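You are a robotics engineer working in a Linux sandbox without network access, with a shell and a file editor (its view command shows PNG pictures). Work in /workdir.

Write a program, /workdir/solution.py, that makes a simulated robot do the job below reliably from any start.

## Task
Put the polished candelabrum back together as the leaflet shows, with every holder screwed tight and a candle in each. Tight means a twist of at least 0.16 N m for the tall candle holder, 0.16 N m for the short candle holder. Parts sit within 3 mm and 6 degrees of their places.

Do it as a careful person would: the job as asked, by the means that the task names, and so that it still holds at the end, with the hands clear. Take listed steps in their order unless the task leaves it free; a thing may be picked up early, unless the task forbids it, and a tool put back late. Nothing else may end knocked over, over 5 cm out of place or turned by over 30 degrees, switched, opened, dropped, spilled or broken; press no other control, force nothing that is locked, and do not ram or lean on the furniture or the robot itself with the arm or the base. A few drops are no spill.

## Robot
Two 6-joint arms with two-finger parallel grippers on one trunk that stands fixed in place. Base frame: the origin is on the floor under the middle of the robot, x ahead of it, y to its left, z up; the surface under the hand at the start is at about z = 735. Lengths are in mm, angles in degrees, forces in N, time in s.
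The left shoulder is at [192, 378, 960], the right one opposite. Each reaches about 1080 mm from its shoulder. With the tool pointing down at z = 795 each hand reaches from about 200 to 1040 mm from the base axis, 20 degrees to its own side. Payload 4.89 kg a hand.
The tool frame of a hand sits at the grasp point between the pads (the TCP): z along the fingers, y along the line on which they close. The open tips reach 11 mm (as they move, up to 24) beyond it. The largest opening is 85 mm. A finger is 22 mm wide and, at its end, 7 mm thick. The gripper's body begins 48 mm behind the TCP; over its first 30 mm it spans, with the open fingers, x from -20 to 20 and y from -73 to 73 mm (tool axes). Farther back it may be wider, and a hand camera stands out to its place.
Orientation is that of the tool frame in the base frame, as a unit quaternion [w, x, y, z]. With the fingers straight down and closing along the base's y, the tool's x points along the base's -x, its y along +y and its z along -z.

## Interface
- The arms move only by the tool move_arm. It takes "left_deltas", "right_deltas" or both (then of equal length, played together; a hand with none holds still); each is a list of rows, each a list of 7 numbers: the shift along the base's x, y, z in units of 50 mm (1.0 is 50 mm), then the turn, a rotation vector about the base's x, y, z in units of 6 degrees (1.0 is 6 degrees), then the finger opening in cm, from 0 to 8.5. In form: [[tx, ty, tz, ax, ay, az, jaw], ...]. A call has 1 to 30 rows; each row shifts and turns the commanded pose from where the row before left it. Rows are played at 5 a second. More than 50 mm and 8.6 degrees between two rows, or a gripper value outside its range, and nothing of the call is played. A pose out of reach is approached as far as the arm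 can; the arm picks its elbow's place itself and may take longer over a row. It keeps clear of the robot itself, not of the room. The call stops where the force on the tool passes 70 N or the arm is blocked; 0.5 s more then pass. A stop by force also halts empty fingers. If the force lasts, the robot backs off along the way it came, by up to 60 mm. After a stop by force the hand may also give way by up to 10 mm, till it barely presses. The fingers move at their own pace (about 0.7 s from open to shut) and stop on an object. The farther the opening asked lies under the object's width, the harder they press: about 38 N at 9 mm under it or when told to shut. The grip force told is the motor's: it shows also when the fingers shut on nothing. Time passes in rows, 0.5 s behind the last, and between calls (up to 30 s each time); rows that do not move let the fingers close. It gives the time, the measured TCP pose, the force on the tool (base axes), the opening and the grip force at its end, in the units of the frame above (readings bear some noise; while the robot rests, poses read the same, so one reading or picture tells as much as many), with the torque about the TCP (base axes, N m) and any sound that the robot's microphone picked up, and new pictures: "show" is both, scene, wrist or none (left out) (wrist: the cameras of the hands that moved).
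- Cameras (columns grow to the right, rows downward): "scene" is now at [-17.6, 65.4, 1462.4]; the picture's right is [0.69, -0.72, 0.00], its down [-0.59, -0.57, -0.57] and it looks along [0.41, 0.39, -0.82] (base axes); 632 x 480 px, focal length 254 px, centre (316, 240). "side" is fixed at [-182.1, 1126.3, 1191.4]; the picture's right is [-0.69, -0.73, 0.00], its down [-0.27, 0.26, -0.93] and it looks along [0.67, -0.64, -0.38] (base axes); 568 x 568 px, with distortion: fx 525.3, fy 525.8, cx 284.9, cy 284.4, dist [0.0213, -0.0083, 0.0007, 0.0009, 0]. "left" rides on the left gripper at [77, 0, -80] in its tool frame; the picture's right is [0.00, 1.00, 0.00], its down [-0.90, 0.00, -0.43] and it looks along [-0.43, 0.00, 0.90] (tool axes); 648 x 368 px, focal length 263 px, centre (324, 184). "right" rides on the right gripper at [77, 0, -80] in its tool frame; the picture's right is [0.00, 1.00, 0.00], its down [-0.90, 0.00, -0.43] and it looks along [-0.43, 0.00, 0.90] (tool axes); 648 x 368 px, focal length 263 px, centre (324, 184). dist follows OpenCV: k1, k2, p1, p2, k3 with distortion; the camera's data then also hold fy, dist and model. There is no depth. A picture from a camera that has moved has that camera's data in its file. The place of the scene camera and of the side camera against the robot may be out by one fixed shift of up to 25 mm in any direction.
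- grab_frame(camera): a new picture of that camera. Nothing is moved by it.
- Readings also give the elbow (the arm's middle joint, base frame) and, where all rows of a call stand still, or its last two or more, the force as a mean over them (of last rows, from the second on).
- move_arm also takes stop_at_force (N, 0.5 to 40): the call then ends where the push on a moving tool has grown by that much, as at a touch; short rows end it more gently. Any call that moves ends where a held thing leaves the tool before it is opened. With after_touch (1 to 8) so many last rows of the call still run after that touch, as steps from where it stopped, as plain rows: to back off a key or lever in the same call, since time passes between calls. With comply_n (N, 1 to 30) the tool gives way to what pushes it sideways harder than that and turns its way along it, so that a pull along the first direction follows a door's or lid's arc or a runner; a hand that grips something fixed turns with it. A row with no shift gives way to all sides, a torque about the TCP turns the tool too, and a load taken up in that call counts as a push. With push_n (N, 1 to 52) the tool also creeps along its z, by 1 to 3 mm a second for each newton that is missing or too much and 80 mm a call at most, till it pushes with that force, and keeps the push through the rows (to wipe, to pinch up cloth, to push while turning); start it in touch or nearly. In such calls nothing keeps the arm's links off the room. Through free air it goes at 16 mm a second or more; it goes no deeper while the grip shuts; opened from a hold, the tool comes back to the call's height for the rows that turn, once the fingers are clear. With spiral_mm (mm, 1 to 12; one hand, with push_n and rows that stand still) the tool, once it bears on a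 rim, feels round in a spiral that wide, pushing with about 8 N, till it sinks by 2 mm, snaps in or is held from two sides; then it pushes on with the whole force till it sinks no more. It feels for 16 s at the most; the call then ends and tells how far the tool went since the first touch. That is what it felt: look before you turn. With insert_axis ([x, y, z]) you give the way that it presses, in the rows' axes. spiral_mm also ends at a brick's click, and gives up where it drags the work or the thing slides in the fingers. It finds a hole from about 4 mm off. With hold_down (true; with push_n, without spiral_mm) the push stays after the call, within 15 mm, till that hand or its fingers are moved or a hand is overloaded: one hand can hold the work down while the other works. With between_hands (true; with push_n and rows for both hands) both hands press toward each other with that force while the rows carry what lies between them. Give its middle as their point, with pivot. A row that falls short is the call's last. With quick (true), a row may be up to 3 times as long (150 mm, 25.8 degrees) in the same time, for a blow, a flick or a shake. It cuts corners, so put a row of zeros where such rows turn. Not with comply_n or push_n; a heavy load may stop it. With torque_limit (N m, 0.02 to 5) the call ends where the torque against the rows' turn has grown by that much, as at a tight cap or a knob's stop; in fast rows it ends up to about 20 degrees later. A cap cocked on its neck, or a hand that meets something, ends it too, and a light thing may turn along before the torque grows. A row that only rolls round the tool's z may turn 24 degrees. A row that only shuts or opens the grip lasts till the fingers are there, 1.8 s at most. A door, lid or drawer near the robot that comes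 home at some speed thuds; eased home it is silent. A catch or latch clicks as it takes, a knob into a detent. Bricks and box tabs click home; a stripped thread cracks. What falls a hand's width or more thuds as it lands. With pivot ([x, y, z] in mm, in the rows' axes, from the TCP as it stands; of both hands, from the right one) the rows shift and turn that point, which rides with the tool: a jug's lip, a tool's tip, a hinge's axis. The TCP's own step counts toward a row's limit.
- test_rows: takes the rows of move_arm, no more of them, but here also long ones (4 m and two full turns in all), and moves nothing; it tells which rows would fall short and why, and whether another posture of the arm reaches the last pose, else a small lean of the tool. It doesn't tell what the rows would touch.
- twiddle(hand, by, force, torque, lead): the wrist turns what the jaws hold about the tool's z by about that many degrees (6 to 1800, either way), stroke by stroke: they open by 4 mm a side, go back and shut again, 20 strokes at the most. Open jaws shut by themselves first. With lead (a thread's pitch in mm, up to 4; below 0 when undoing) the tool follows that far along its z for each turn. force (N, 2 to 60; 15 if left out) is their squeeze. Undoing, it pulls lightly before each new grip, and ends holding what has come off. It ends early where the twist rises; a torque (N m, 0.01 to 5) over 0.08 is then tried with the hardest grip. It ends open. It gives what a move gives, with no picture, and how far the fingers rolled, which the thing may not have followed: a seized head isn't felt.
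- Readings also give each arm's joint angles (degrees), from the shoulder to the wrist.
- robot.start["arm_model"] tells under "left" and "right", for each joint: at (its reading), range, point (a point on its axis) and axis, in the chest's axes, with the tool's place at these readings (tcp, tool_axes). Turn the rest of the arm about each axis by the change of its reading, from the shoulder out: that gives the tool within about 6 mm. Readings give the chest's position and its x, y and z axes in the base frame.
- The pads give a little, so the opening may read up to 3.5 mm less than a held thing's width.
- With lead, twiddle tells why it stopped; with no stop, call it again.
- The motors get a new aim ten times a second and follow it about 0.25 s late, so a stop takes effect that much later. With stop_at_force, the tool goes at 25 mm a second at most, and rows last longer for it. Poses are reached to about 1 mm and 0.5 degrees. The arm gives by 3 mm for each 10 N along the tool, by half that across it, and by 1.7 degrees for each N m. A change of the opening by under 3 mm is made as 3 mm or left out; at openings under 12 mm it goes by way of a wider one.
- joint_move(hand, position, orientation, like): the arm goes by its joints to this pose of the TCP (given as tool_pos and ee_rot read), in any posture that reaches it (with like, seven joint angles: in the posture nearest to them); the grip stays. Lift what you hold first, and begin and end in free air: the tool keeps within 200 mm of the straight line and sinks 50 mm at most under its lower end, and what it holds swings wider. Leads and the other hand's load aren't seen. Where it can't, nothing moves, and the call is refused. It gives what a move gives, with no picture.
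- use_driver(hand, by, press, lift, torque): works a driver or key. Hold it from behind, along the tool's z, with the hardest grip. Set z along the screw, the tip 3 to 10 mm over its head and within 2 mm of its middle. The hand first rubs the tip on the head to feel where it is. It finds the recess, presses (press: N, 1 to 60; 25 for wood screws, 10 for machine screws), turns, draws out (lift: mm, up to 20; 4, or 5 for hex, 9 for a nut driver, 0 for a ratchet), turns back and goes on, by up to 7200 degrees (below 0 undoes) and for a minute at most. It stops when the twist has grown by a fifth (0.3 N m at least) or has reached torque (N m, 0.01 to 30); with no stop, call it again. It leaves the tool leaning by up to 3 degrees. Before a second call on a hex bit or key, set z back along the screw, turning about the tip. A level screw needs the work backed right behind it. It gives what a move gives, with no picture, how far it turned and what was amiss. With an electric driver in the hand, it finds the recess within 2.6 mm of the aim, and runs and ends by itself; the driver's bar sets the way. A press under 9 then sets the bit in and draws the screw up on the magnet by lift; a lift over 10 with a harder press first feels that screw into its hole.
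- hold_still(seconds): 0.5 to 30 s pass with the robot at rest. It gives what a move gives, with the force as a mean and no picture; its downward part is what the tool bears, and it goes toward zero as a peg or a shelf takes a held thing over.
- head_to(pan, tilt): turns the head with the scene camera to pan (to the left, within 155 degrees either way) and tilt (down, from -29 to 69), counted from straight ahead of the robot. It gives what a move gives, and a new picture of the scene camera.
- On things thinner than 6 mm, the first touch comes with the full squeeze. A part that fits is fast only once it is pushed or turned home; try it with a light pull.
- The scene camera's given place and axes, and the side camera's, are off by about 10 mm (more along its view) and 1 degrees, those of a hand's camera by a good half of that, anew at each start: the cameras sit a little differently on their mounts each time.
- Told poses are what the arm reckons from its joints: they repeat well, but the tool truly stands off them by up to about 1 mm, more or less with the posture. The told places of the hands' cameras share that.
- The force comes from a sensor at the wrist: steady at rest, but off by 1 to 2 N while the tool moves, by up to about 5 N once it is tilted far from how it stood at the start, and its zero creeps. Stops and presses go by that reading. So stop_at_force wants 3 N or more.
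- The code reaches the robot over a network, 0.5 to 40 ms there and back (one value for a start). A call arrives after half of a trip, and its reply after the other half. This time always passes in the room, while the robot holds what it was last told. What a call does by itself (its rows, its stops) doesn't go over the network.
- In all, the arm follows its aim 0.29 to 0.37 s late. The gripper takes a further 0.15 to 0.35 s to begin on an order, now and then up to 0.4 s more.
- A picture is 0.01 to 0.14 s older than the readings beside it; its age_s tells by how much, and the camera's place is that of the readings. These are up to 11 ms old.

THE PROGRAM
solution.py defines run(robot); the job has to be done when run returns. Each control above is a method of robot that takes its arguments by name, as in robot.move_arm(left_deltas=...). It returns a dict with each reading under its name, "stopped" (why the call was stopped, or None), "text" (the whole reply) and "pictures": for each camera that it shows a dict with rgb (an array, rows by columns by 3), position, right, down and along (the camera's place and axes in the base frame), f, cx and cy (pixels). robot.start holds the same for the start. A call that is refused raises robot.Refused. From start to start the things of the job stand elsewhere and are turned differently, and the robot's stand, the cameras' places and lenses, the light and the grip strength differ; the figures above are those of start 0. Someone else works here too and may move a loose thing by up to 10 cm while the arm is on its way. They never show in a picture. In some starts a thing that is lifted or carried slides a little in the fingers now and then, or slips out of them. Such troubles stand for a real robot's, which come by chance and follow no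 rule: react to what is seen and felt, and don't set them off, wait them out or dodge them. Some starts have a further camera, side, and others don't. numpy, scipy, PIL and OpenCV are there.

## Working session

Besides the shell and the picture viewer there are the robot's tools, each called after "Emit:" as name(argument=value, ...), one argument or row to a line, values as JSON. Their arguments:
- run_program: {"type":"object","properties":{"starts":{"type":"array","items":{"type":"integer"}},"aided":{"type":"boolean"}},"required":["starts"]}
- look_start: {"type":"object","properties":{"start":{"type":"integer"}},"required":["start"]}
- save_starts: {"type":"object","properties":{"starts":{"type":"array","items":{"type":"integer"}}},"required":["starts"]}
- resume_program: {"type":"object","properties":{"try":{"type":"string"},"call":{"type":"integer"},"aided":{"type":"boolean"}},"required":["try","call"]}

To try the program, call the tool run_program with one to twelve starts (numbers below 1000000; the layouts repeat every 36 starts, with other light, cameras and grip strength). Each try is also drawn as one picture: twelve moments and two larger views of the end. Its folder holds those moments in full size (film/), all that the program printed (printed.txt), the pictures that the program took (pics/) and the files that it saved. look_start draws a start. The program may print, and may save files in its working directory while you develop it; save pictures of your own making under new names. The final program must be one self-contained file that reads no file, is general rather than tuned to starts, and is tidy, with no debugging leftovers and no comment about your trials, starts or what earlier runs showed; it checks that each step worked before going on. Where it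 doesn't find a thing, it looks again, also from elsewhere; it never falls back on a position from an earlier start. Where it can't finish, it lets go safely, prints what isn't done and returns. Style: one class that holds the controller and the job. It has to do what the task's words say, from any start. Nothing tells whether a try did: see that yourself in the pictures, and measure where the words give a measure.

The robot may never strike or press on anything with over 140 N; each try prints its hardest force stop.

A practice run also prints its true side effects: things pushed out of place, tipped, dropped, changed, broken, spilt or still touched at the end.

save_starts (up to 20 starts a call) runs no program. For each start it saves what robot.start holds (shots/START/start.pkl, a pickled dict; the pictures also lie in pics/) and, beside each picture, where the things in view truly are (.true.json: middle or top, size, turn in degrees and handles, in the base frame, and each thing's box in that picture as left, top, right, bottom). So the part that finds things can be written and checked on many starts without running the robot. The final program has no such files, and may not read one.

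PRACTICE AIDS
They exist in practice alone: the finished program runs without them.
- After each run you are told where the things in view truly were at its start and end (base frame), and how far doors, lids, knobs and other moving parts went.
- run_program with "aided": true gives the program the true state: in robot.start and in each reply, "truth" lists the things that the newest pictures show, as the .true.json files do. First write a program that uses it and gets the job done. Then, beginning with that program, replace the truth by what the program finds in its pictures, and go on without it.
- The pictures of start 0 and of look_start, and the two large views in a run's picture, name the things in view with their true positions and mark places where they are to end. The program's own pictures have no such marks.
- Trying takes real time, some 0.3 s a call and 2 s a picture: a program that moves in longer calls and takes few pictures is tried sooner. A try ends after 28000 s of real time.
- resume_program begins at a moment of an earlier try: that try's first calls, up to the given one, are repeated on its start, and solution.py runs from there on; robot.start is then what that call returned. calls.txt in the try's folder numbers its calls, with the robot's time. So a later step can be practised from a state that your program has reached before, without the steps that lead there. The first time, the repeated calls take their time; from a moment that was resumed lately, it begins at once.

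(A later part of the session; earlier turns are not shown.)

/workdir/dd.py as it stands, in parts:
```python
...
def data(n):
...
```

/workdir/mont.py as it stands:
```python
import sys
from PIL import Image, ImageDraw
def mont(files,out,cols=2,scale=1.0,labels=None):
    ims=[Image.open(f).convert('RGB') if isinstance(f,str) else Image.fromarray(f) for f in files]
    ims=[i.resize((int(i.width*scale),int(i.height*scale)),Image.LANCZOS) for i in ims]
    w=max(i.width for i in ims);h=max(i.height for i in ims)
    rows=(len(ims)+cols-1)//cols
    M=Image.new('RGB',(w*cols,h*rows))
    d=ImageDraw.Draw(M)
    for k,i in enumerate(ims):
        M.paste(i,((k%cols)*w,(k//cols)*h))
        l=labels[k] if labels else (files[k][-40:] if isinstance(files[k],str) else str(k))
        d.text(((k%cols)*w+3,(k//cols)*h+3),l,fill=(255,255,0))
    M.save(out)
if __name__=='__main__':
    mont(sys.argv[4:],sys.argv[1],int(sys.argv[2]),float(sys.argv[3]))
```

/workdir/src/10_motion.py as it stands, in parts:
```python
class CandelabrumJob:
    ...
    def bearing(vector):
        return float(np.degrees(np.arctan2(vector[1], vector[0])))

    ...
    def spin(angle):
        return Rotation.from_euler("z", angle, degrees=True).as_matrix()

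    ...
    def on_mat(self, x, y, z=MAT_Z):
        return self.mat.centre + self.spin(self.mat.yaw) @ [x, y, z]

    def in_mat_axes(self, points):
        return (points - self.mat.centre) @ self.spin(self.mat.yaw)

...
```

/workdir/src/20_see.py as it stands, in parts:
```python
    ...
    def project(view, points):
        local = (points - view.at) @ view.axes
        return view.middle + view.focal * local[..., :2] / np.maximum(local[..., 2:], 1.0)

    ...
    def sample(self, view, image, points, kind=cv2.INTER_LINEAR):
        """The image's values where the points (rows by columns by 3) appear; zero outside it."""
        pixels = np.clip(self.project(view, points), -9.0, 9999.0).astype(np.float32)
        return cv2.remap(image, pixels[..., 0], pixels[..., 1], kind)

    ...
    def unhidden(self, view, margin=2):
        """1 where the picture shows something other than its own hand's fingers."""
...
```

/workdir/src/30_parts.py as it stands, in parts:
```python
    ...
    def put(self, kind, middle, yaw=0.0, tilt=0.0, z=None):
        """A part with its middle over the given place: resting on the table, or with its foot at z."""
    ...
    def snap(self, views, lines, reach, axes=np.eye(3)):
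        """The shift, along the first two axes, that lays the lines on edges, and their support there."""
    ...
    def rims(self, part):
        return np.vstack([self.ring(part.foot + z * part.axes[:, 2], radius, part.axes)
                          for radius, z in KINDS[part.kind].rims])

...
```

```bash
cd /workdir; cat > t16.py <<'EOF'
from dd import *
for n in map(int,sys.argv[1:]):
    J,V=data(n); print(n,J.mount)
    pans=[J.put('pan',J.on_mat(x,y),z=753) for x in(-115,-30) for y in (-185,-270)]
    for i,v in enumerate(V['all']):
        o=[]
        for p in pans:
            px=J.project(v,p.middle)
            if J.sample(v,J.unhidden(v),J.rims(p)[None,:,0]).mean()<.9: continue
            sh,su=J.snap([v],J.rims(p),7)
            if su>.4: o.append(f'{(J.spin(-J.mat.yaw)@sh)[:2].round(1)}@{np.linalg.norm(px-v.middle):.0f}')
        if o: print(i,v.camera[0],J.in_mat_axes(v.at).round(),round(J.bearing(v.tool[:,1])-90-J.mat.yaw),*o)
EOF
python3 t16.py 22 7 14
```

```text
22 {'left': array([ 0.48, -0.66, -3.8 ,  0.04,  0.59,  0.06]), 'right': array([  0.11,   1.83, -16.51,  -0.19,   0.59,  -0.89])}
0 r [-211. -230. 1028.] -30 [-2.7  2.7]@105 [-1.4 -0. ]@27 [0.1 3.7]@111 [0.8 1. ]@55
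1 r [-261. -398.  979.] 29 [-1.2  1. ]@32 [-0.6  4.2]@81 [0.8 1.9]@45
2 r [ -96. -309. 1050.] 69 [-0.7  4. ]@101 [-0.2  1.5]@31 [3.2 2.5]@62
3 r [ -14. -397. 1002.] -231 [-2.9  2.3]@94 [-1.5  1.3]@36 [2.6 2.8]@69
4 l [ -17. -190. 1015.] -123 [0.1 3.8]@118 [-0.2 -1. ]@41 [1.9 4.2]@126 [ 1.5 -0.2]@53
5 l [-176. -131.  968.] -63 [0.7 2.3]@104 [0.6 0.5]@23 [1.1 3.7]@129 [3.5 3.1]@61
6 l [-100. -297. 1037.] -23 [0.3 3.7]@109 [1.3 1.6]@34 [2.2 4.3]@120 [2.9 1.8]@63
7 l [-187. -373.  989.] 37 [1.3 1.3]@38 [0.8 4.1]@105 [2.2 2.2]@62
8 l [-207. -218. 1041.] -2 [0.5 1.1]@28 [ 1.5 -1.2]@47 [2.5 2.1]@70 [ 3.9 -0. ]@78
11 l [-200.   42. 1041.] -2 [ 3.5 -5.4]@203 [ 4.6 -7.4]@278 [ 6.3 -3.6]@195 [ 7.2 -6.2]@262
26 l [ 72. -81. 979.] -32 [-3.1 -4.9]@199 [-1.9 -6.2]@263
28 l [ -51. -109.  942.] -32 [-2.1 -4.3]@161 [-1.2 -5.7]@243
29 l [ -96. -167.  926.] 29 [ 3.1 -1.7]@87 [ 2.5 -6.7]@239
30 l [-143. -167.  944.] -32 [1.4 1.1]@3
31 l [-188. -224.  928.] 29 [3.3 1.7]@4 [ 4.8 -3.6]@130 [4.3 1.3]@97
7 {'left': array([ -4.44,   4.07, -20.45,   0.34,   0.25,  -0.89]), 'right': array([-3.8 , -7.42,  3.51, -0.11,  0.4 , -0.66])}
0 r [-207. -233. 1007.] -31 [-1.7 -2. ]@113 [-1. -2.]@26 [-1.6 -1.5]@123 [-1.1 -1.6]@64
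1 r [-249. -395.  958.] 29 [-2.1 -2.6]@108 [-1. -2.]@42 [-2.1 -2.7]@92 [-1.2 -1.9]@52
2 r [ -90. -317. 1029.] 69 [-1.5 -1.8]@121 [-0.9 -1.9]@46 [-1.6 -1.3]@130 [-0.8 -1.4]@67
3 r [  -5. -392.  981.] -231 [-1.7 -2.1]@104 [-0.8 -1.8]@48 [-0.8 -1.5]@64
4 l [ -16. -182. 1033.] -123 [-3.6  7.1]@104 [-5.5 -0.7]@32 [1.2 6. ]@115 [ 0.9 -1. ]@53
5 l [-181. -126.  984.] -62 [-0.5  5.1]@100 [-2.  -2.7]@23 [3.6 6.2]@122 [ 5.6 -1.4]@59
6 l [ -95. -301. 1053.] -23 [-5.5  5.8]@108 [-2.4  2.4]@39 [-1.1  5.9]@116 [3.1 2.4]@58
7 l [-182. -377. 1006.] 37 [-2.3  3.7]@43 [2.3 6.4]@98 [4.  3.9]@51
8 l [-205. -224. 1059.] 0 [1.1 2.5]@32 [ 1.4 -4.5]@40 [3.6 1.1]@67 [ 5.7 -2.4]@70
30 l [-143. -173.  962.] -30 [-2.4 -2.9]@7
31 l [-188. -233.  944.] 30 [0.9 1.5]@6 [ 3.3 -7.5]@113
14 {'left': array([ 2.24,  1.75, 17.12, -0.74, -0.18,  0.49]), 'right': array([ 1.96,  0.1 , -9.21,  0.2 , -0.15,  0.38])}
0 r [-197. -272. 1021.] -21 [2.  7.5]@134 [0.9 4.7]@53 [7.5 7.5]@126 [7.3 3.9]@57
1 r [-218. -442.  973.] 40 [1.3 4. ]@62 [6.6 7.5]@91 [4.6 4.1]@46
2 r [ -74. -330. 1043.] 80 [-2.   6.1]@62 [4.1 4.7]@60
3 r [  22. -401.  995.] -220 [1.2 7.5]@116 [0.  3.9]@62 [0.8 7.1]@65
4 l [  58. -215.  997.] -117 [ 7.  -5.8]@195 [ 6.4 -1.3]@123 [ 2.5 -6.7]@156 [ 1.9 -2.1]@60
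5 l [ -92. -174.  953.] -57 [ 5.3 -1.4]@143 [ 0.9 -2. ]@50
6 l [  -7. -316. 1016.] -17 [ 5.9 -1.8]@134 [ 2.5 -6.9]@144 [ 1.8 -2.8]@62
7 l [ -81. -394.  971.] 43 [ 6.6 -6.8]@192 [ 6.  -2.3]@149 [ 1.2 -3.1]@62
8 l [-178. -239. 1022.] 0 [ 1.1 -2.9]@58 [0.6 1.1]@37 [-2.7 -3.5]@70 [-3.3  0.4]@57
11 l [-179.   21. 1022.] 0 [-0.4  7.5]@200
24 l [ 78. -84. 958.] -30 [6.9 7. ]@224
28 l [ -13. -124.  933.] 0 [3.4 2.5]@153
31 l [-178. -219.  910.] 30 [ 0.4 -2.2]@8 [-7.3  1. ]@98
```

```bash
cd /workdir && ls -la . src dev && cat src/00_head.py src/10_motion.py
```

```text
.:
total 264
drwxr-xr-x  9 agent agent  4096 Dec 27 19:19 .
drwxr-xr-x 22 root  root   4096 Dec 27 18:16 ..
-rwxr-xr-x  1 agent agent    97 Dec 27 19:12 build.sh
-rw-r--r--  1 agent agent  1483 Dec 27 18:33 cal1.py
-rw-r--r--  1 agent agent  2479 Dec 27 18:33 cal2.py
-rw-r--r--  1 agent agent  2482 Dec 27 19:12 dd.py
drwxr-xr-x  2 agent agent  4096 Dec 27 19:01 dev
-rw-r--r--  1 agent agent   835 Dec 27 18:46 dv.py
-rw-r--r--  1 agent agent   606 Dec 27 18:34 m2.py
-rw-r--r--  1 agent agent   461 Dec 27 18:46 m3.py
-rw-r--r--  1 agent agent   299 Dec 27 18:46 m4.py
-rw-r--r--  1 agent agent   726 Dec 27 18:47 m5.py
-rw-r--r--  1 agent agent  1871 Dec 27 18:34 meas.py
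-rw-r--r--  1 agent agent   781 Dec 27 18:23 mont.py
drwxr-xr-x  2 agent agent  4096 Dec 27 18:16 pics
-rw-r--r--  1 agent agent   373 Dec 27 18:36 rr.py
drwxr-xr-x 25 agent agent  4096 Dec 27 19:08 runs
drwxr-xr-x 58 agent agent  4096 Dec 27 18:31 shots
-rw-r--r--  1 agent agent 55043 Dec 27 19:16 solution.py
drwxr-xr-x  2 agent agent  4096 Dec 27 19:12 src
drwxr-xr-x  3 agent agent  4096 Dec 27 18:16 start0
-rw-r--r--  1 agent agent   976 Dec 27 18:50 t1.py
-rw-r--r--  1 agent agent  1137 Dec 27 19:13 t10.py
-rw-r--r--  1 agent agent   908 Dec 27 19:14 t11.py
-rw-r--r--  1 agent agent  1037 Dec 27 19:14 t12.py
-rw-r--r--  1 agent agent   302 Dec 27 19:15 t13.py
-rw-r--r--  1 agent agent  1490 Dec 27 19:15 t14.py
-rw-r--r--  1 agent agent  1244 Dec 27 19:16 t15.py
-rw-r--r--  1 agent agent   616 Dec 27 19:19 t16.py
-rw-r--r--  1 agent agent   755 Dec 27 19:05 t2.py
-rw-r--r--  1 agent agent   716 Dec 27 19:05 t3.py
-rw-r--r--  1 agent agent   884 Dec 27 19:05 t4.py
-rw-r--r--  1 agent agent   822 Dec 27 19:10 t5.py
-rw-r--r--  1 agent agent   753 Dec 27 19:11 t6.py
-rw-r--r--  1 agent agent   634 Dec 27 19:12 t7.py
-rw-r--r--  1 agent agent   493 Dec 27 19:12 t8.py
-rw-r--r--  1 agent agent  1110 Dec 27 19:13 t9.py
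-rw-r--r--  1 agent agent   614 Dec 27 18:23 tab.py
-rw-r--r--  1 agent agent 52860 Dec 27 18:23 tab.txt
-rw-r--r--  1 agent agent  1172 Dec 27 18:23 tab2.py
drwxr-xr-x  2 agent agent  4096 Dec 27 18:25 v

dev:
total 52
drwxr-xr-x 2 agent agent 4096 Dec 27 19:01 .
drwxr-xr-x 9 agent agent 4096 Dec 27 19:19 ..
-rw-r--r-- 1 agent agent 3321 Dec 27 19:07 collect.py
-rw-r--r-- 1 agent agent  347 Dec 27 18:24 e1.py
-rw-r--r-- 1 agent agent 1191 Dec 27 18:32 e2.py
-rw-r--r-- 1 agent agent 1414 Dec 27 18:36 e3.py
-rw-r--r-- 1 agent agent 1536 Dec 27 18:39 e4.py
-rw-r--r-- 1 agent agent 1971 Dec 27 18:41 e5.py
-rw-r--r-- 1 agent agent  421 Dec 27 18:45 e6.py
-rw-r--r-- 1 agent agent 1332 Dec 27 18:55 e7.py
-rw-r--r-- 1 agent agent  833 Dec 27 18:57 e8.py
-rw-r--r-- 1 agent agent 2554 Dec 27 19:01 e9.py
-rw-r--r-- 1 agent agent 2785 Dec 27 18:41 lib0.py

src:
total 68
drwxr-xr-x 2 agent agent  4096 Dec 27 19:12 .
drwxr-xr-x 9 agent agent  4096 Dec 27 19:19 ..
-rw-r--r-- 1 agent agent  2945 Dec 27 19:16 00_head.py
-rw-r--r-- 1 agent agent 17355 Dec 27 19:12 10_motion.py
-rw-r--r-- 1 agent agent 14285 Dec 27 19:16 20_see.py
-rw-r--r-- 1 agent agent 17137 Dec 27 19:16 30_parts.py
"""Reassembles the candelabrum: column, collar, branch, tall holder, pans, short holders, candles.

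Units are mm, degrees and N, in the robot's base frame. A hand pose is (x, y, z, yaw, tilt):
the jaws always close along a level line, and a positive tilt lowers the camera's side.
"""
import itertools
from types import SimpleNamespace

import cv2
import numpy as np
from scipy.optimize import least_squares
from scipy.spatial.transform import Rotation

HANDS = ("left", "right")
UP = np.array([0.0, 0.0, 1.0])

# The hand camera in the tool frame: its place, and its right, down and along as columns.
CAMERA_AT = np.array([77.0, 0.0, -80.0])
CAMERA_AXES = np.array([[0.0, -0.9026, -0.4305], [1.0, 0.0, 0.0], [0.0, -0.4305, 0.9026]])

# The table and the felt mat on it. Mat axes: x away from the robot, y to the left.
TABLE_Z = 735.0
MAT_Z = 743.0
MAT_HALF = np.array([160.0, 400.0])
LEAFLET_HALF = np.array([15.0, 212.0, 158.0])
LEAFLET_LEAN = 30.0

# Each kind of part: how many there are, the tilts at which it can rest on a table (the usual ones
# first), the sharp rims on its top, and its outline from underside to top, both as (radius, height).
CUP = [(14.5, -22), (14.5, -3), (15.8, -2.8), (15.8, 0), (11.6, 0), (11.2, -18), (0, -18)]
KINDS = {
    "base": SimpleNamespace(count=1, tilts=(0,), rims=[], outline=[
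        (53, 6), (50, 10), (36, 17), (24, 24), (15, 30), (5, 30), (5, 126), (2.5, 130), (2.5, 141), (0, 141)]),
    "branch": SimpleNamespace(count=1, tilts=(0,), rims=[], outline=[(5, 16), (14, 16), (14, 41), (5, 41)]),
    "pan": SimpleNamespace(count=4, tilts=(0, 180), rims=[(24.9, 10)], outline=[
        (3.5, 0), (11, 0), (20, 4), (25, 9), (25, 10), (23.5, 10), (19, 5), (11, 1.5), (3.5, 1.5)]),
    "column": SimpleNamespace(count=1, tilts=(0, 81, 180), rims=[(13.1, 58), (6.2, 58)], outline=[
        (6.2, 0), (14.5, 0), (14.5, 1), (12.5, 7), (17.5, 25), (21, 40), (21, 45), (13.1, 58), (6.2, 58)]),
    "tall holder": SimpleNamespace(count=1, tilts=(0, 82, 180), rims=[(15.9, 52), (11.6, 52)], outline=[
        (2.5, 0), (10, 0), (10, 2.5), (7.3, 4.5), (7.3, 22)] + [(r, 52 + z) for r, z in CUP]),
    "short holder": SimpleNamespace(count=4, tilts=(0, 87, 180), rims=[(15.9, 38), (11.6, 38)], outline=[
        (2.5, 0), (10.5, 0), (10.5, 2.5), (7.3, 7)] + [(r, 38 + z) for r, z in CUP]),
    "collar": SimpleNamespace(count=1, tilts=(0, 90), rims=[(12.7, 20), (6.2, 20)], outline=[
        (6.2, 0), (12.7, 0), (15.5, 4), (17.3, 10), (15.5, 16), (12.7, 19.2), (12.7, 20), (6.2, 20)]),
    "candle": SimpleNamespace(count=5, tilts=(0, 90), rims=[], outline=[
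        (0, 0), (10.5, 0), (10.5, 86), (7, 95), (0, 100)]),
}
SMALL_KINDS = ["column", "tall holder", "short holder", "collar"]
BASE_HALF = 57.5
ARM_CURVE = [(13, 23.5), (28, 26), (40, 23), (55, 12), (68, 4), (78, 2.5), (88, 6), (93, 15), (93, 22)]
ARM_END = [(4.5, 21), (11.3, 34), (11.3, 35.5), (2.6, 35.5), (2.6, 47.5), (0, 47.5)]
ARM_REACH = 93.0


class CandelabrumJob:
    def __init__(self, robot):
        self.robot = robot
        self.reading = dict(robot.start)
        self.jaw = {hand: min(85.0, self.reading[f"{hand}_grip_width"]) for hand in HANDS}
        self.arms = {hand: self.measure_arm(hand) for hand in HANDS}
        self.mount = {hand: np.zeros(6) for hand in HANDS}
        self.cast = dict.fromkeys(HANDS + ("scene",), (0.0, 0.0))
        self.held = dict.fromkeys(HANDS)
        self.shapes = {kind: self.shape(kind) for kind in KINDS}
        self.mat = None
        self.leaflet = None
        self.parts = []

    # ------------------------------------------------------------------ geometry

    @staticmethod
    def wrap(angle):
        return (angle + 180.0) % 360.0 - 180.0

    @staticmethod
    def heading(angle):
        return np.array([np.cos(np.radians(angle)), np.sin(np.radians(angle)), 0.0])

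    @staticmethod
    def bearing(vector):
        return float(np.degrees(np.arctan2(vector[1], vector[0])))

    @staticmethod
    def spin(angle):
        return Rotation.from_euler("z", angle, degrees=True).as_matrix()

    @staticmethod
    def tool_axes(pose):
        """The tool's x, y and z as columns, for one pose or an array of them."""
        yaw, tilt = np.radians(pose[..., 3]), np.radians(pose[..., 4])
        c, s, ct, st = np.cos(yaw), np.sin(yaw), np.cos(tilt), np.sin(tilt)
        columns = [(-c * ct, -s * ct, -st), (-s, c, 0 * c), (c * st, s * st, -ct)]
        return np.stack([np.stack(column, -1) for column in columns], -1)

    @staticmethod
    def axes_along(axis):
        """Some right-handed axes whose third is the given one."""
        side = np.cross(axis, UP if abs(axis[2]) < 0.9 else [0.0, -1.0, 0.0])
        side /= np.linalg.norm(side)
        return np.stack([side, np.cross(axis, side), axis], 1)

    def on_mat(self, x, y, z=MAT_Z):
        return self.mat.centre + self.spin(self.mat.yaw) @ [x, y, z]

    def in_mat_axes(self, points):
        return (points - self.mat.centre) @ self.spin(self.mat.yaw)

    # ------------------------------------------------------------------ kinematics

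    def measure_arm(self, hand):
        """Link lengths, bending senses and joint zeros, taken from the robot's arm model."""
        model = self.reading["arm_model"][hand]
        chest = np.array(self.reading["chest position"])
        point, axis = np.array(model["point"]) + chest, np.array(model["axis"])
        tcp, axes = np.array(model["tcp"]) + chest, np.array(model["tool_axes"]).T
        across = axis[1]
        wrist = point[5] + axis[5] * ((point[6] - point[5]) @ axis[5])
        upper, fore = np.cross(across, point[3] - point[1]), np.cross(across, point[4] - point[3])
        used = [0, 1, 3, 4, 5, 6]
        arm = SimpleNamespace(
            root=point[0], tool=np.linalg.norm(tcp - wrist), knuckle=(wrist - point[5]) @ axis[5],
            upper=np.linalg.norm(upper), fore=np.linalg.norm(fore),
            offsets=(np.array([point[1], point[4], wrist]) - point[0]) @ across,
            side=np.sign(np.cross(wrist - point[0], across)[2]),
            bend=np.sign(np.cross(upper, fore) @ across),
            flip=np.sign(np.cross(across, axes[:, 2]) @ axis[5]),
            senses=np.sign([axis[0][2], 1, axis[3] @ across, axis[4] @ across, 1, axis[6] @ axes[:, 2]]),
            limits=np.array(model["range"])[used], zeros=np.zeros(6))
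        arm.zeros = np.array(model["at"])[used] - self.posture(arm, tcp[None], axes[None]).joints[0]
        return arm

    def posture(self, arm, tcp, axes):
        """Joint angles and joint places that bring the tool to the given places and axes."""
        def angle(a, b, about):
            return np.degrees(np.arctan2((np.cross(a, b) * about).sum(-1), (a * b).sum(-1)))

        along = axes[:, :, 2]
        wrist = tcp - arm.tool * along
        out = wrist - arm.root
        lateral = arm.offsets[2] / np.maximum(np.hypot(out[:, 0], out[:, 1]), 1.0)
        swing = np.arctan2(out[:, 1], out[:, 0]) + arm.side * np.arccos(np.clip(lateral, -1, 1))
        across = np.stack([np.cos(swing), np.sin(swing), 0 * swing], 1)
        pitch = arm.flip * np.cross(across, along)
        pitch /= np.maximum(np.linalg.norm(pitch, axis=1, keepdims=True), 1e-9)
        span = out - arm.knuckle * pitch - arm.offsets[2] * across
        length = np.linalg.norm(span, axis=1, keepdims=True)
        share = (arm.upper ** 2 - arm.fore ** 2 + length ** 2) / (2 * length)
        rise = np.sqrt(np.maximum(arm.upper ** 2 - share ** 2, 0.0))
        upper = (share * span - arm.bend * rise * np.cross(across, span)) / length
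        fore = span - upper
        joints = arm.zeros + arm.senses * np.stack([
            np.degrees(swing), angle(UP, upper, across), angle(upper, fore, across),
            angle(fore, pitch, across), angle(across, along, pitch), angle(pitch, axes[:, :, 0], along)], 1)
        middle = arm.limits.mean(1)
        joints = middle + self.wrap(joints - middle)
        slack = np.minimum(joints - arm.limits[:, 0], arm.limits[:, 1] - joints)
        slack[:, 2] = np.minimum(slack[:, 2], joints[:, 2] - 12.0)
        slack[:, 4] = np.minimum(joints[:, 4], 180.0 - joints[:, 4]) - 20.0
        slack[np.abs(lateral) > 0.8] = -1.0
        outer, inner = arm.offsets[0] * across, arm.offsets[1] * across
        chain = [arm.root + outer, arm.root + upper + outer, arm.root + upper + inner,
                 arm.root + span + inner, wrist - arm.knuckle * pitch, wrist]
        return SimpleNamespace(joints=joints, slack=slack, chain=np.stack(chain, 1))

    def posture_at(self, hand, poses):
        return self.posture(self.arms[hand], poses[:, :3], self.tool_axes(poses))

    # ------------------------------------------------------------------ clearance

    @staticmethod
    def tip_reach(opening):
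        """How far the finger tips stand beyond the TCP at this opening."""
        return np.sqrt(57.0 ** 2 - (opening / 2 - 5.5) ** 2) - 32.5

    def hand_balls(self, opening):
        """The hand as balls (x, y, z, radius) in the tool frame."""
        tip, half = self.tip_reach(opening), opening / 2
        balls = [(x, side * (half + y), tip - back, radius) for side in (-1, 1)
                 for xs, y, back, radius in (((-9, 0, 9), 2, 2, 2), ((-9, 0, 9), 5.5, 2, 2),
                                             ((-7, 7), 7, 11, 6.5), ((-7, 7), 7, 21, 6.5),
                                             ((-7, 7), 7, 31, 6.5), ((-8, 8), 10, 44, 10),
                                             ((-8, 8), 25, 48, 11)) for x in xs]
        balls += [(0, side * y, z, radius) for side in (-1, 1) for y, z, radius in (
            (min(half + 22, 60), -50, 21), (57, -78, 22), (18, -70, 24), (25, -95, 28))]
        balls += [(81, -10, -100, 21), (81, 10, -100, 21), (55, 0, -118, 14),
                  (-43, -18, -100, 22), (-43, 18, -100, 22)]
        balls += [(0, 0, z, 46) for z in (-125, -160, -200)]
        return np.array(balls, float)

    @staticmethod
    def link_balls(chain):
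        """The arm's links as balls along the chain of its joints."""
        balls = []
        for link, (count, radius) in enumerate(((6, 66), (2, 66), (7, 50), (3, 56), (3, 54))):
            share = np.linspace(0, 1, count)[None, :, None]
            centres = chain[:, link, None] * (1 - share) + chain[:, link + 1, None] * share
            balls.append(np.concatenate([centres, np.full(centres.shape[:2] + (1,), radius)], 2))
        return np.concatenate(balls, 1)

    def box(self, centre, yaw, half, lean=0.0):
        axes = self.spin(yaw) @ Rotation.from_euler("y", lean, degrees=True).as_matrix()
        return SimpleNamespace(centre=np.array(centre, float), axes=axes, half=np.array(half, float), round=False)

    def rod(self, start, end, radius):
        length = np.linalg.norm(end - start)
        return SimpleNamespace(centre=(start + end) / 2, axes=self.axes_along((end - start) / length),
                               half=np.array([radius, radius, length / 2]), round=True)

    @staticmethod
    def distance(solids, balls):
        """The gap between each ball and the solid nearest to it."""
        flat = balls.reshape(-1, 4)
        gap = np.full(len(flat), 60.0)
        for solid in solids:
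            reach = np.abs(solid.axes) @ solid.half + 60.0
            near = np.flatnonzero((np.abs(flat[:, :3] - solid.centre) < reach + flat[:, 3:]).all(1))
            local = np.abs((flat[near, :3] - solid.centre) @ solid.axes)
            if solid.round:
                local[:, 0], local[:, 1] = np.hypot(local[:, 0], local[:, 1]), -1e3
            local -= solid.half
            signed = np.linalg.norm(np.maximum(local, 0), axis=1) + np.minimum(local.max(1), 0)
            gap[near] = np.minimum(gap[near], signed - flat[near, 3])
        return gap.reshape(balls.shape[:-1])

    def robot_solids(self, hand):
        """The robot's own stand and head post, this arm's shoulder and the whole other arm."""
        other = self.other(hand)
        pose = self.pose(other)
        chain = self.posture_at(other, pose[None]).chain[0]
        stand = [self.box((0, 0, 740), 0, (140, 570, 62)), self.box((-60, 0, 1170), 0, (90, 70, 370))]
        stand += [self.rod(arm.root - 160 * UP, arm.root + 70 * UP, 72) for arm in self.arms.values()]
        arm = [self.rod(a, b, 85) for a, b in zip(chain, chain[1:])] + [self.rod(chain[-1], pose[:3], 120)]
        return stand, arm

    def clearance(self, hand, poses, opening, solids, load=None):
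        """For each pose, the least gap between arm, hand or load and anything else; -99 out of reach."""
        posture = self.posture_at(hand, poses)
        reachable = posture.slack.min(1) > 4.0
        gaps = np.full(len(poses), -99.0)
        if not reachable.any():
            return gaps
        local = self.hand_balls(opening)
        local[:, 3] += np.where(local[:, 3] > 12, 4.0, 0.0)
        if load is not None:
            local = np.vstack([local, load])
        poses = poses[reachable]
        balls = np.repeat(local[None], len(poses), 0)
        balls[..., :3] = poses[:, None, :3] + local[:, :3] @ self.tool_axes(poses).transpose(0, 2, 1)
        links = self.link_balls(posture.chain[reachable])
        stand, other_arm = self.robot_solids(hand)
        gaps[reachable] = np.min([
            self.distance(solids + stand + other_arm, balls).min(1),
            self.distance(solids + other_arm, links).min(1),
            self.distance(stand, links[:, -6:]).min(1),
            self.gap_to_upper_arm(posture.chain[reachable], balls)], 0)
        return gaps

    @staticmethod
    def gap_to_upper_arm(chain, balls):
        start, step = chain[:, None, 0], (chain[:, 1] - chain[:, 0])[:, None]
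        share = np.clip(((balls[..., :3] - start) * step).sum(-1) / (step * step).sum(-1), 0, 1)
        apart = np.linalg.norm(balls[..., :3] - start - share[..., None] * step, axis=-1)
        return (apart - balls[..., 3]).min(1) - 66.0

    # ------------------------------------------------------------------ moving

    @staticmethod
    def other(hand):
        return HANDS[1 - HANDS.index(hand)]

    def command(self, control, **arguments):
        reply = getattr(self.robot, control)(**arguments)
        self.reading.update(reply)
        return reply

    def measured_axes(self, hand):
        w, x, y, z = self.reading[f"{hand}_ee_rot"]
        return Rotation.from_quat([x, y, z, w]).as_matrix()

    def pose(self, hand):
        axes = self.measured_axes(hand)
        yaw = self.bearing(axes[:, 1]) - 90.0
        tilt = np.degrees(np.arctan2(axes[:, 2] @ self.heading(yaw), -axes[2, 2]))
        return np.array([*self.reading[f"{hand}_tool_pos"], self.wrap(yaw), tilt])

    @staticmethod
    def raised(pose, by):
        return pose + [0, 0, by, 0, 0]

    @staticmethod
    def subdivide(way, step, eased=False):
        """Poses along a polyline of poses, at most step mm and 8 degrees apart."""
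        poses = [way[0]]
        for a, b in zip(way, way[1:]):
            need = max(np.linalg.norm((b - a)[:3]) / step, np.linalg.norm((b - a)[3:]) / 8.0)
            count = max(1, int(np.ceil(need)))
            weights = np.array([0.4, 0.8] + [1.0] * (count - 2) + [0.8, 0.4] if eased and count > 1 else [1.0] * count)
            poses += list(a + np.cumsum(weights)[:, None] / weights.sum() * (b - a))
            if eased and b is not way[-1]:
                poses.append(b)
        return np.array(poses)

    def follow(self, hand, way, step=40.0, **options):
        """Plays straight legs from where the hand is through the given poses. True unless stopped."""
        poses = self.subdivide([self.pose(hand)] + list(way), step, eased=True)
        axes = self.tool_axes(poses)
        axes[0] = self.measured_axes(hand)
        turns = Rotation.from_matrix(axes[1:] @ axes[:-1].transpose(0, 2, 1)).as_rotvec(degrees=True)
        rows = np.column_stack([np.diff(poses[:, :3], axis=0) / 50.0, turns / 6.0,
                                np.full(len(turns), self.jaw[hand] / 10.0)])
        for first in range(0, len(rows), 30):
            reply = self.command("move_arm", **{f"{hand}_deltas": rows[first:first + 30].tolist()}, **options)
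            if reply["stopped"]:
                return False
        return True

    def near_yaw(self, hand, pose):
        """The same pose, with its yaw counted from the hand's present one."""
        yaw = self.pose(hand)[3]
        return np.array([*pose[:3], yaw + self.wrap(pose[3] - yaw), pose[4]])

    def slide(self, hand, pose, step=20.0, **options):
        return self.follow(hand, [self.near_yaw(hand, pose)], step, **options)

    def set_jaw(self, hand, opening):
        self.jaw[hand] = float(np.clip(opening, 0.0, 85.0))
        self.command("move_arm", **{f"{hand}_deltas": [[0.0] * 6 + [self.jaw[hand] / 10.0]]})
        return self.reading[f"{hand}_grip_width"]

    def ways(self, hand, start, goal):
        """Possible routes between two poses, the simplest first."""
        root = self.arms[hand].root
        out = (start[:3] + goal[:3]) / 2 - root
        for height in (None, 900.0, 960.0, 1020.0, 1080.0, 1140.0):
            if height is None:
                yield [goal]
                height = max(start[2], goal[2])
            elif height < max(start[2], goal[2]):
                continue
            first, last = self.raised(start, height - start[2]), self.raised(goal, height - goal[2])
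            yield [first, last, goal]
            for radius, swing in itertools.product((560.0, 400.0, 700.0), (0.0, 25.0, -25.0)):
                place = root + radius * self.heading(self.bearing(out) + swing)
                via = np.array([place[0], place[1], height, (start[3] + goal[3]) / 2, 0.0])
                yield [first, via, last, goal]
                yield [self.raised(start, 30.0), via, self.raised(goal, 30.0), goal]

    def route(self, hand, goal):
        """A route to the goal that keeps the joints in range and clear of everything, or None."""
        start, goal = self.pose(hand), self.near_yaw(hand, goal)
        solids, load = self.solids(), self.load_balls(hand)
        opening = self.reading[f"{hand}_grip_width"]
        ends = self.clearance(hand, np.array([start, goal]), opening, solids, load)
        if ends[1] < 0:
            return None
        roll = np.diff(self.posture_at(hand, np.array([start, goal])).joints[:, 5])[0]
        direct = self.posture_at(hand, self.subdivide([start, goal], 25.0)).joints[:, 5]
        goal[3] += 360.0 * np.round((roll - self.wrap(np.diff(direct)).sum()) / 360.0) * -self.arms[hand].senses[5]
        for way in self.ways(hand, start, goal):
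            poses = self.subdivide([start] + way, 15.0)
            posture = self.posture_at(hand, poses)
            if np.abs(np.diff(posture.joints, axis=0)).max() > 25.0 or posture.slack[2:].min(initial=9.0) <= 4.0:
                continue
            from_ends = [gap - 2.0 + 0.3 * np.linalg.norm(poses[:, :3] - end[:3], axis=1)
                         for gap, end in zip(ends, (start, goal))]
            needed = np.minimum(np.minimum(*from_ends), 22.0)
            if (self.clearance(hand, poses, opening, solids, load) >= needed)[1:].all():
                return way
        return None

    def travel(self, hand, goal, way=None):
        """Brings the hand through free air to the goal."""
        way = way or self.route(hand, goal)
        if way is None:
            raise RuntimeError(f"no clear way for the {hand} hand")
        if not self.follow(hand, way, 30.0 if self.held[hand] else 45.0):
            raise RuntimeError(f"the {hand} hand was stopped on its way")
        if np.linalg.norm(self.pose(hand)[:3] - goal[:3]) > 6.0:
            raise RuntimeError(f"the {hand} hand fell short")

    def rest_pose(self, hand):
        """A pose high beside the robot, where this arm leaves the table to the other."""
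        root, outward = self.arms[hand].root, 1.0 if hand == "left" else -1.0
        swing = outward * np.clip(outward * self.bearing(self.mat.centre - root) + 75.0, 20.0, 100.0)
        place = root + 400.0 * self.heading(swing)
        return np.array([place[0], place[1], 1130.0, swing, 0.0])

    def rest(self, hand):
        goal = self.rest_pose(hand)
        if np.linalg.norm(self.pose(hand)[:3] - goal[:3]) > 20.0:
            self.travel(hand, goal)
```

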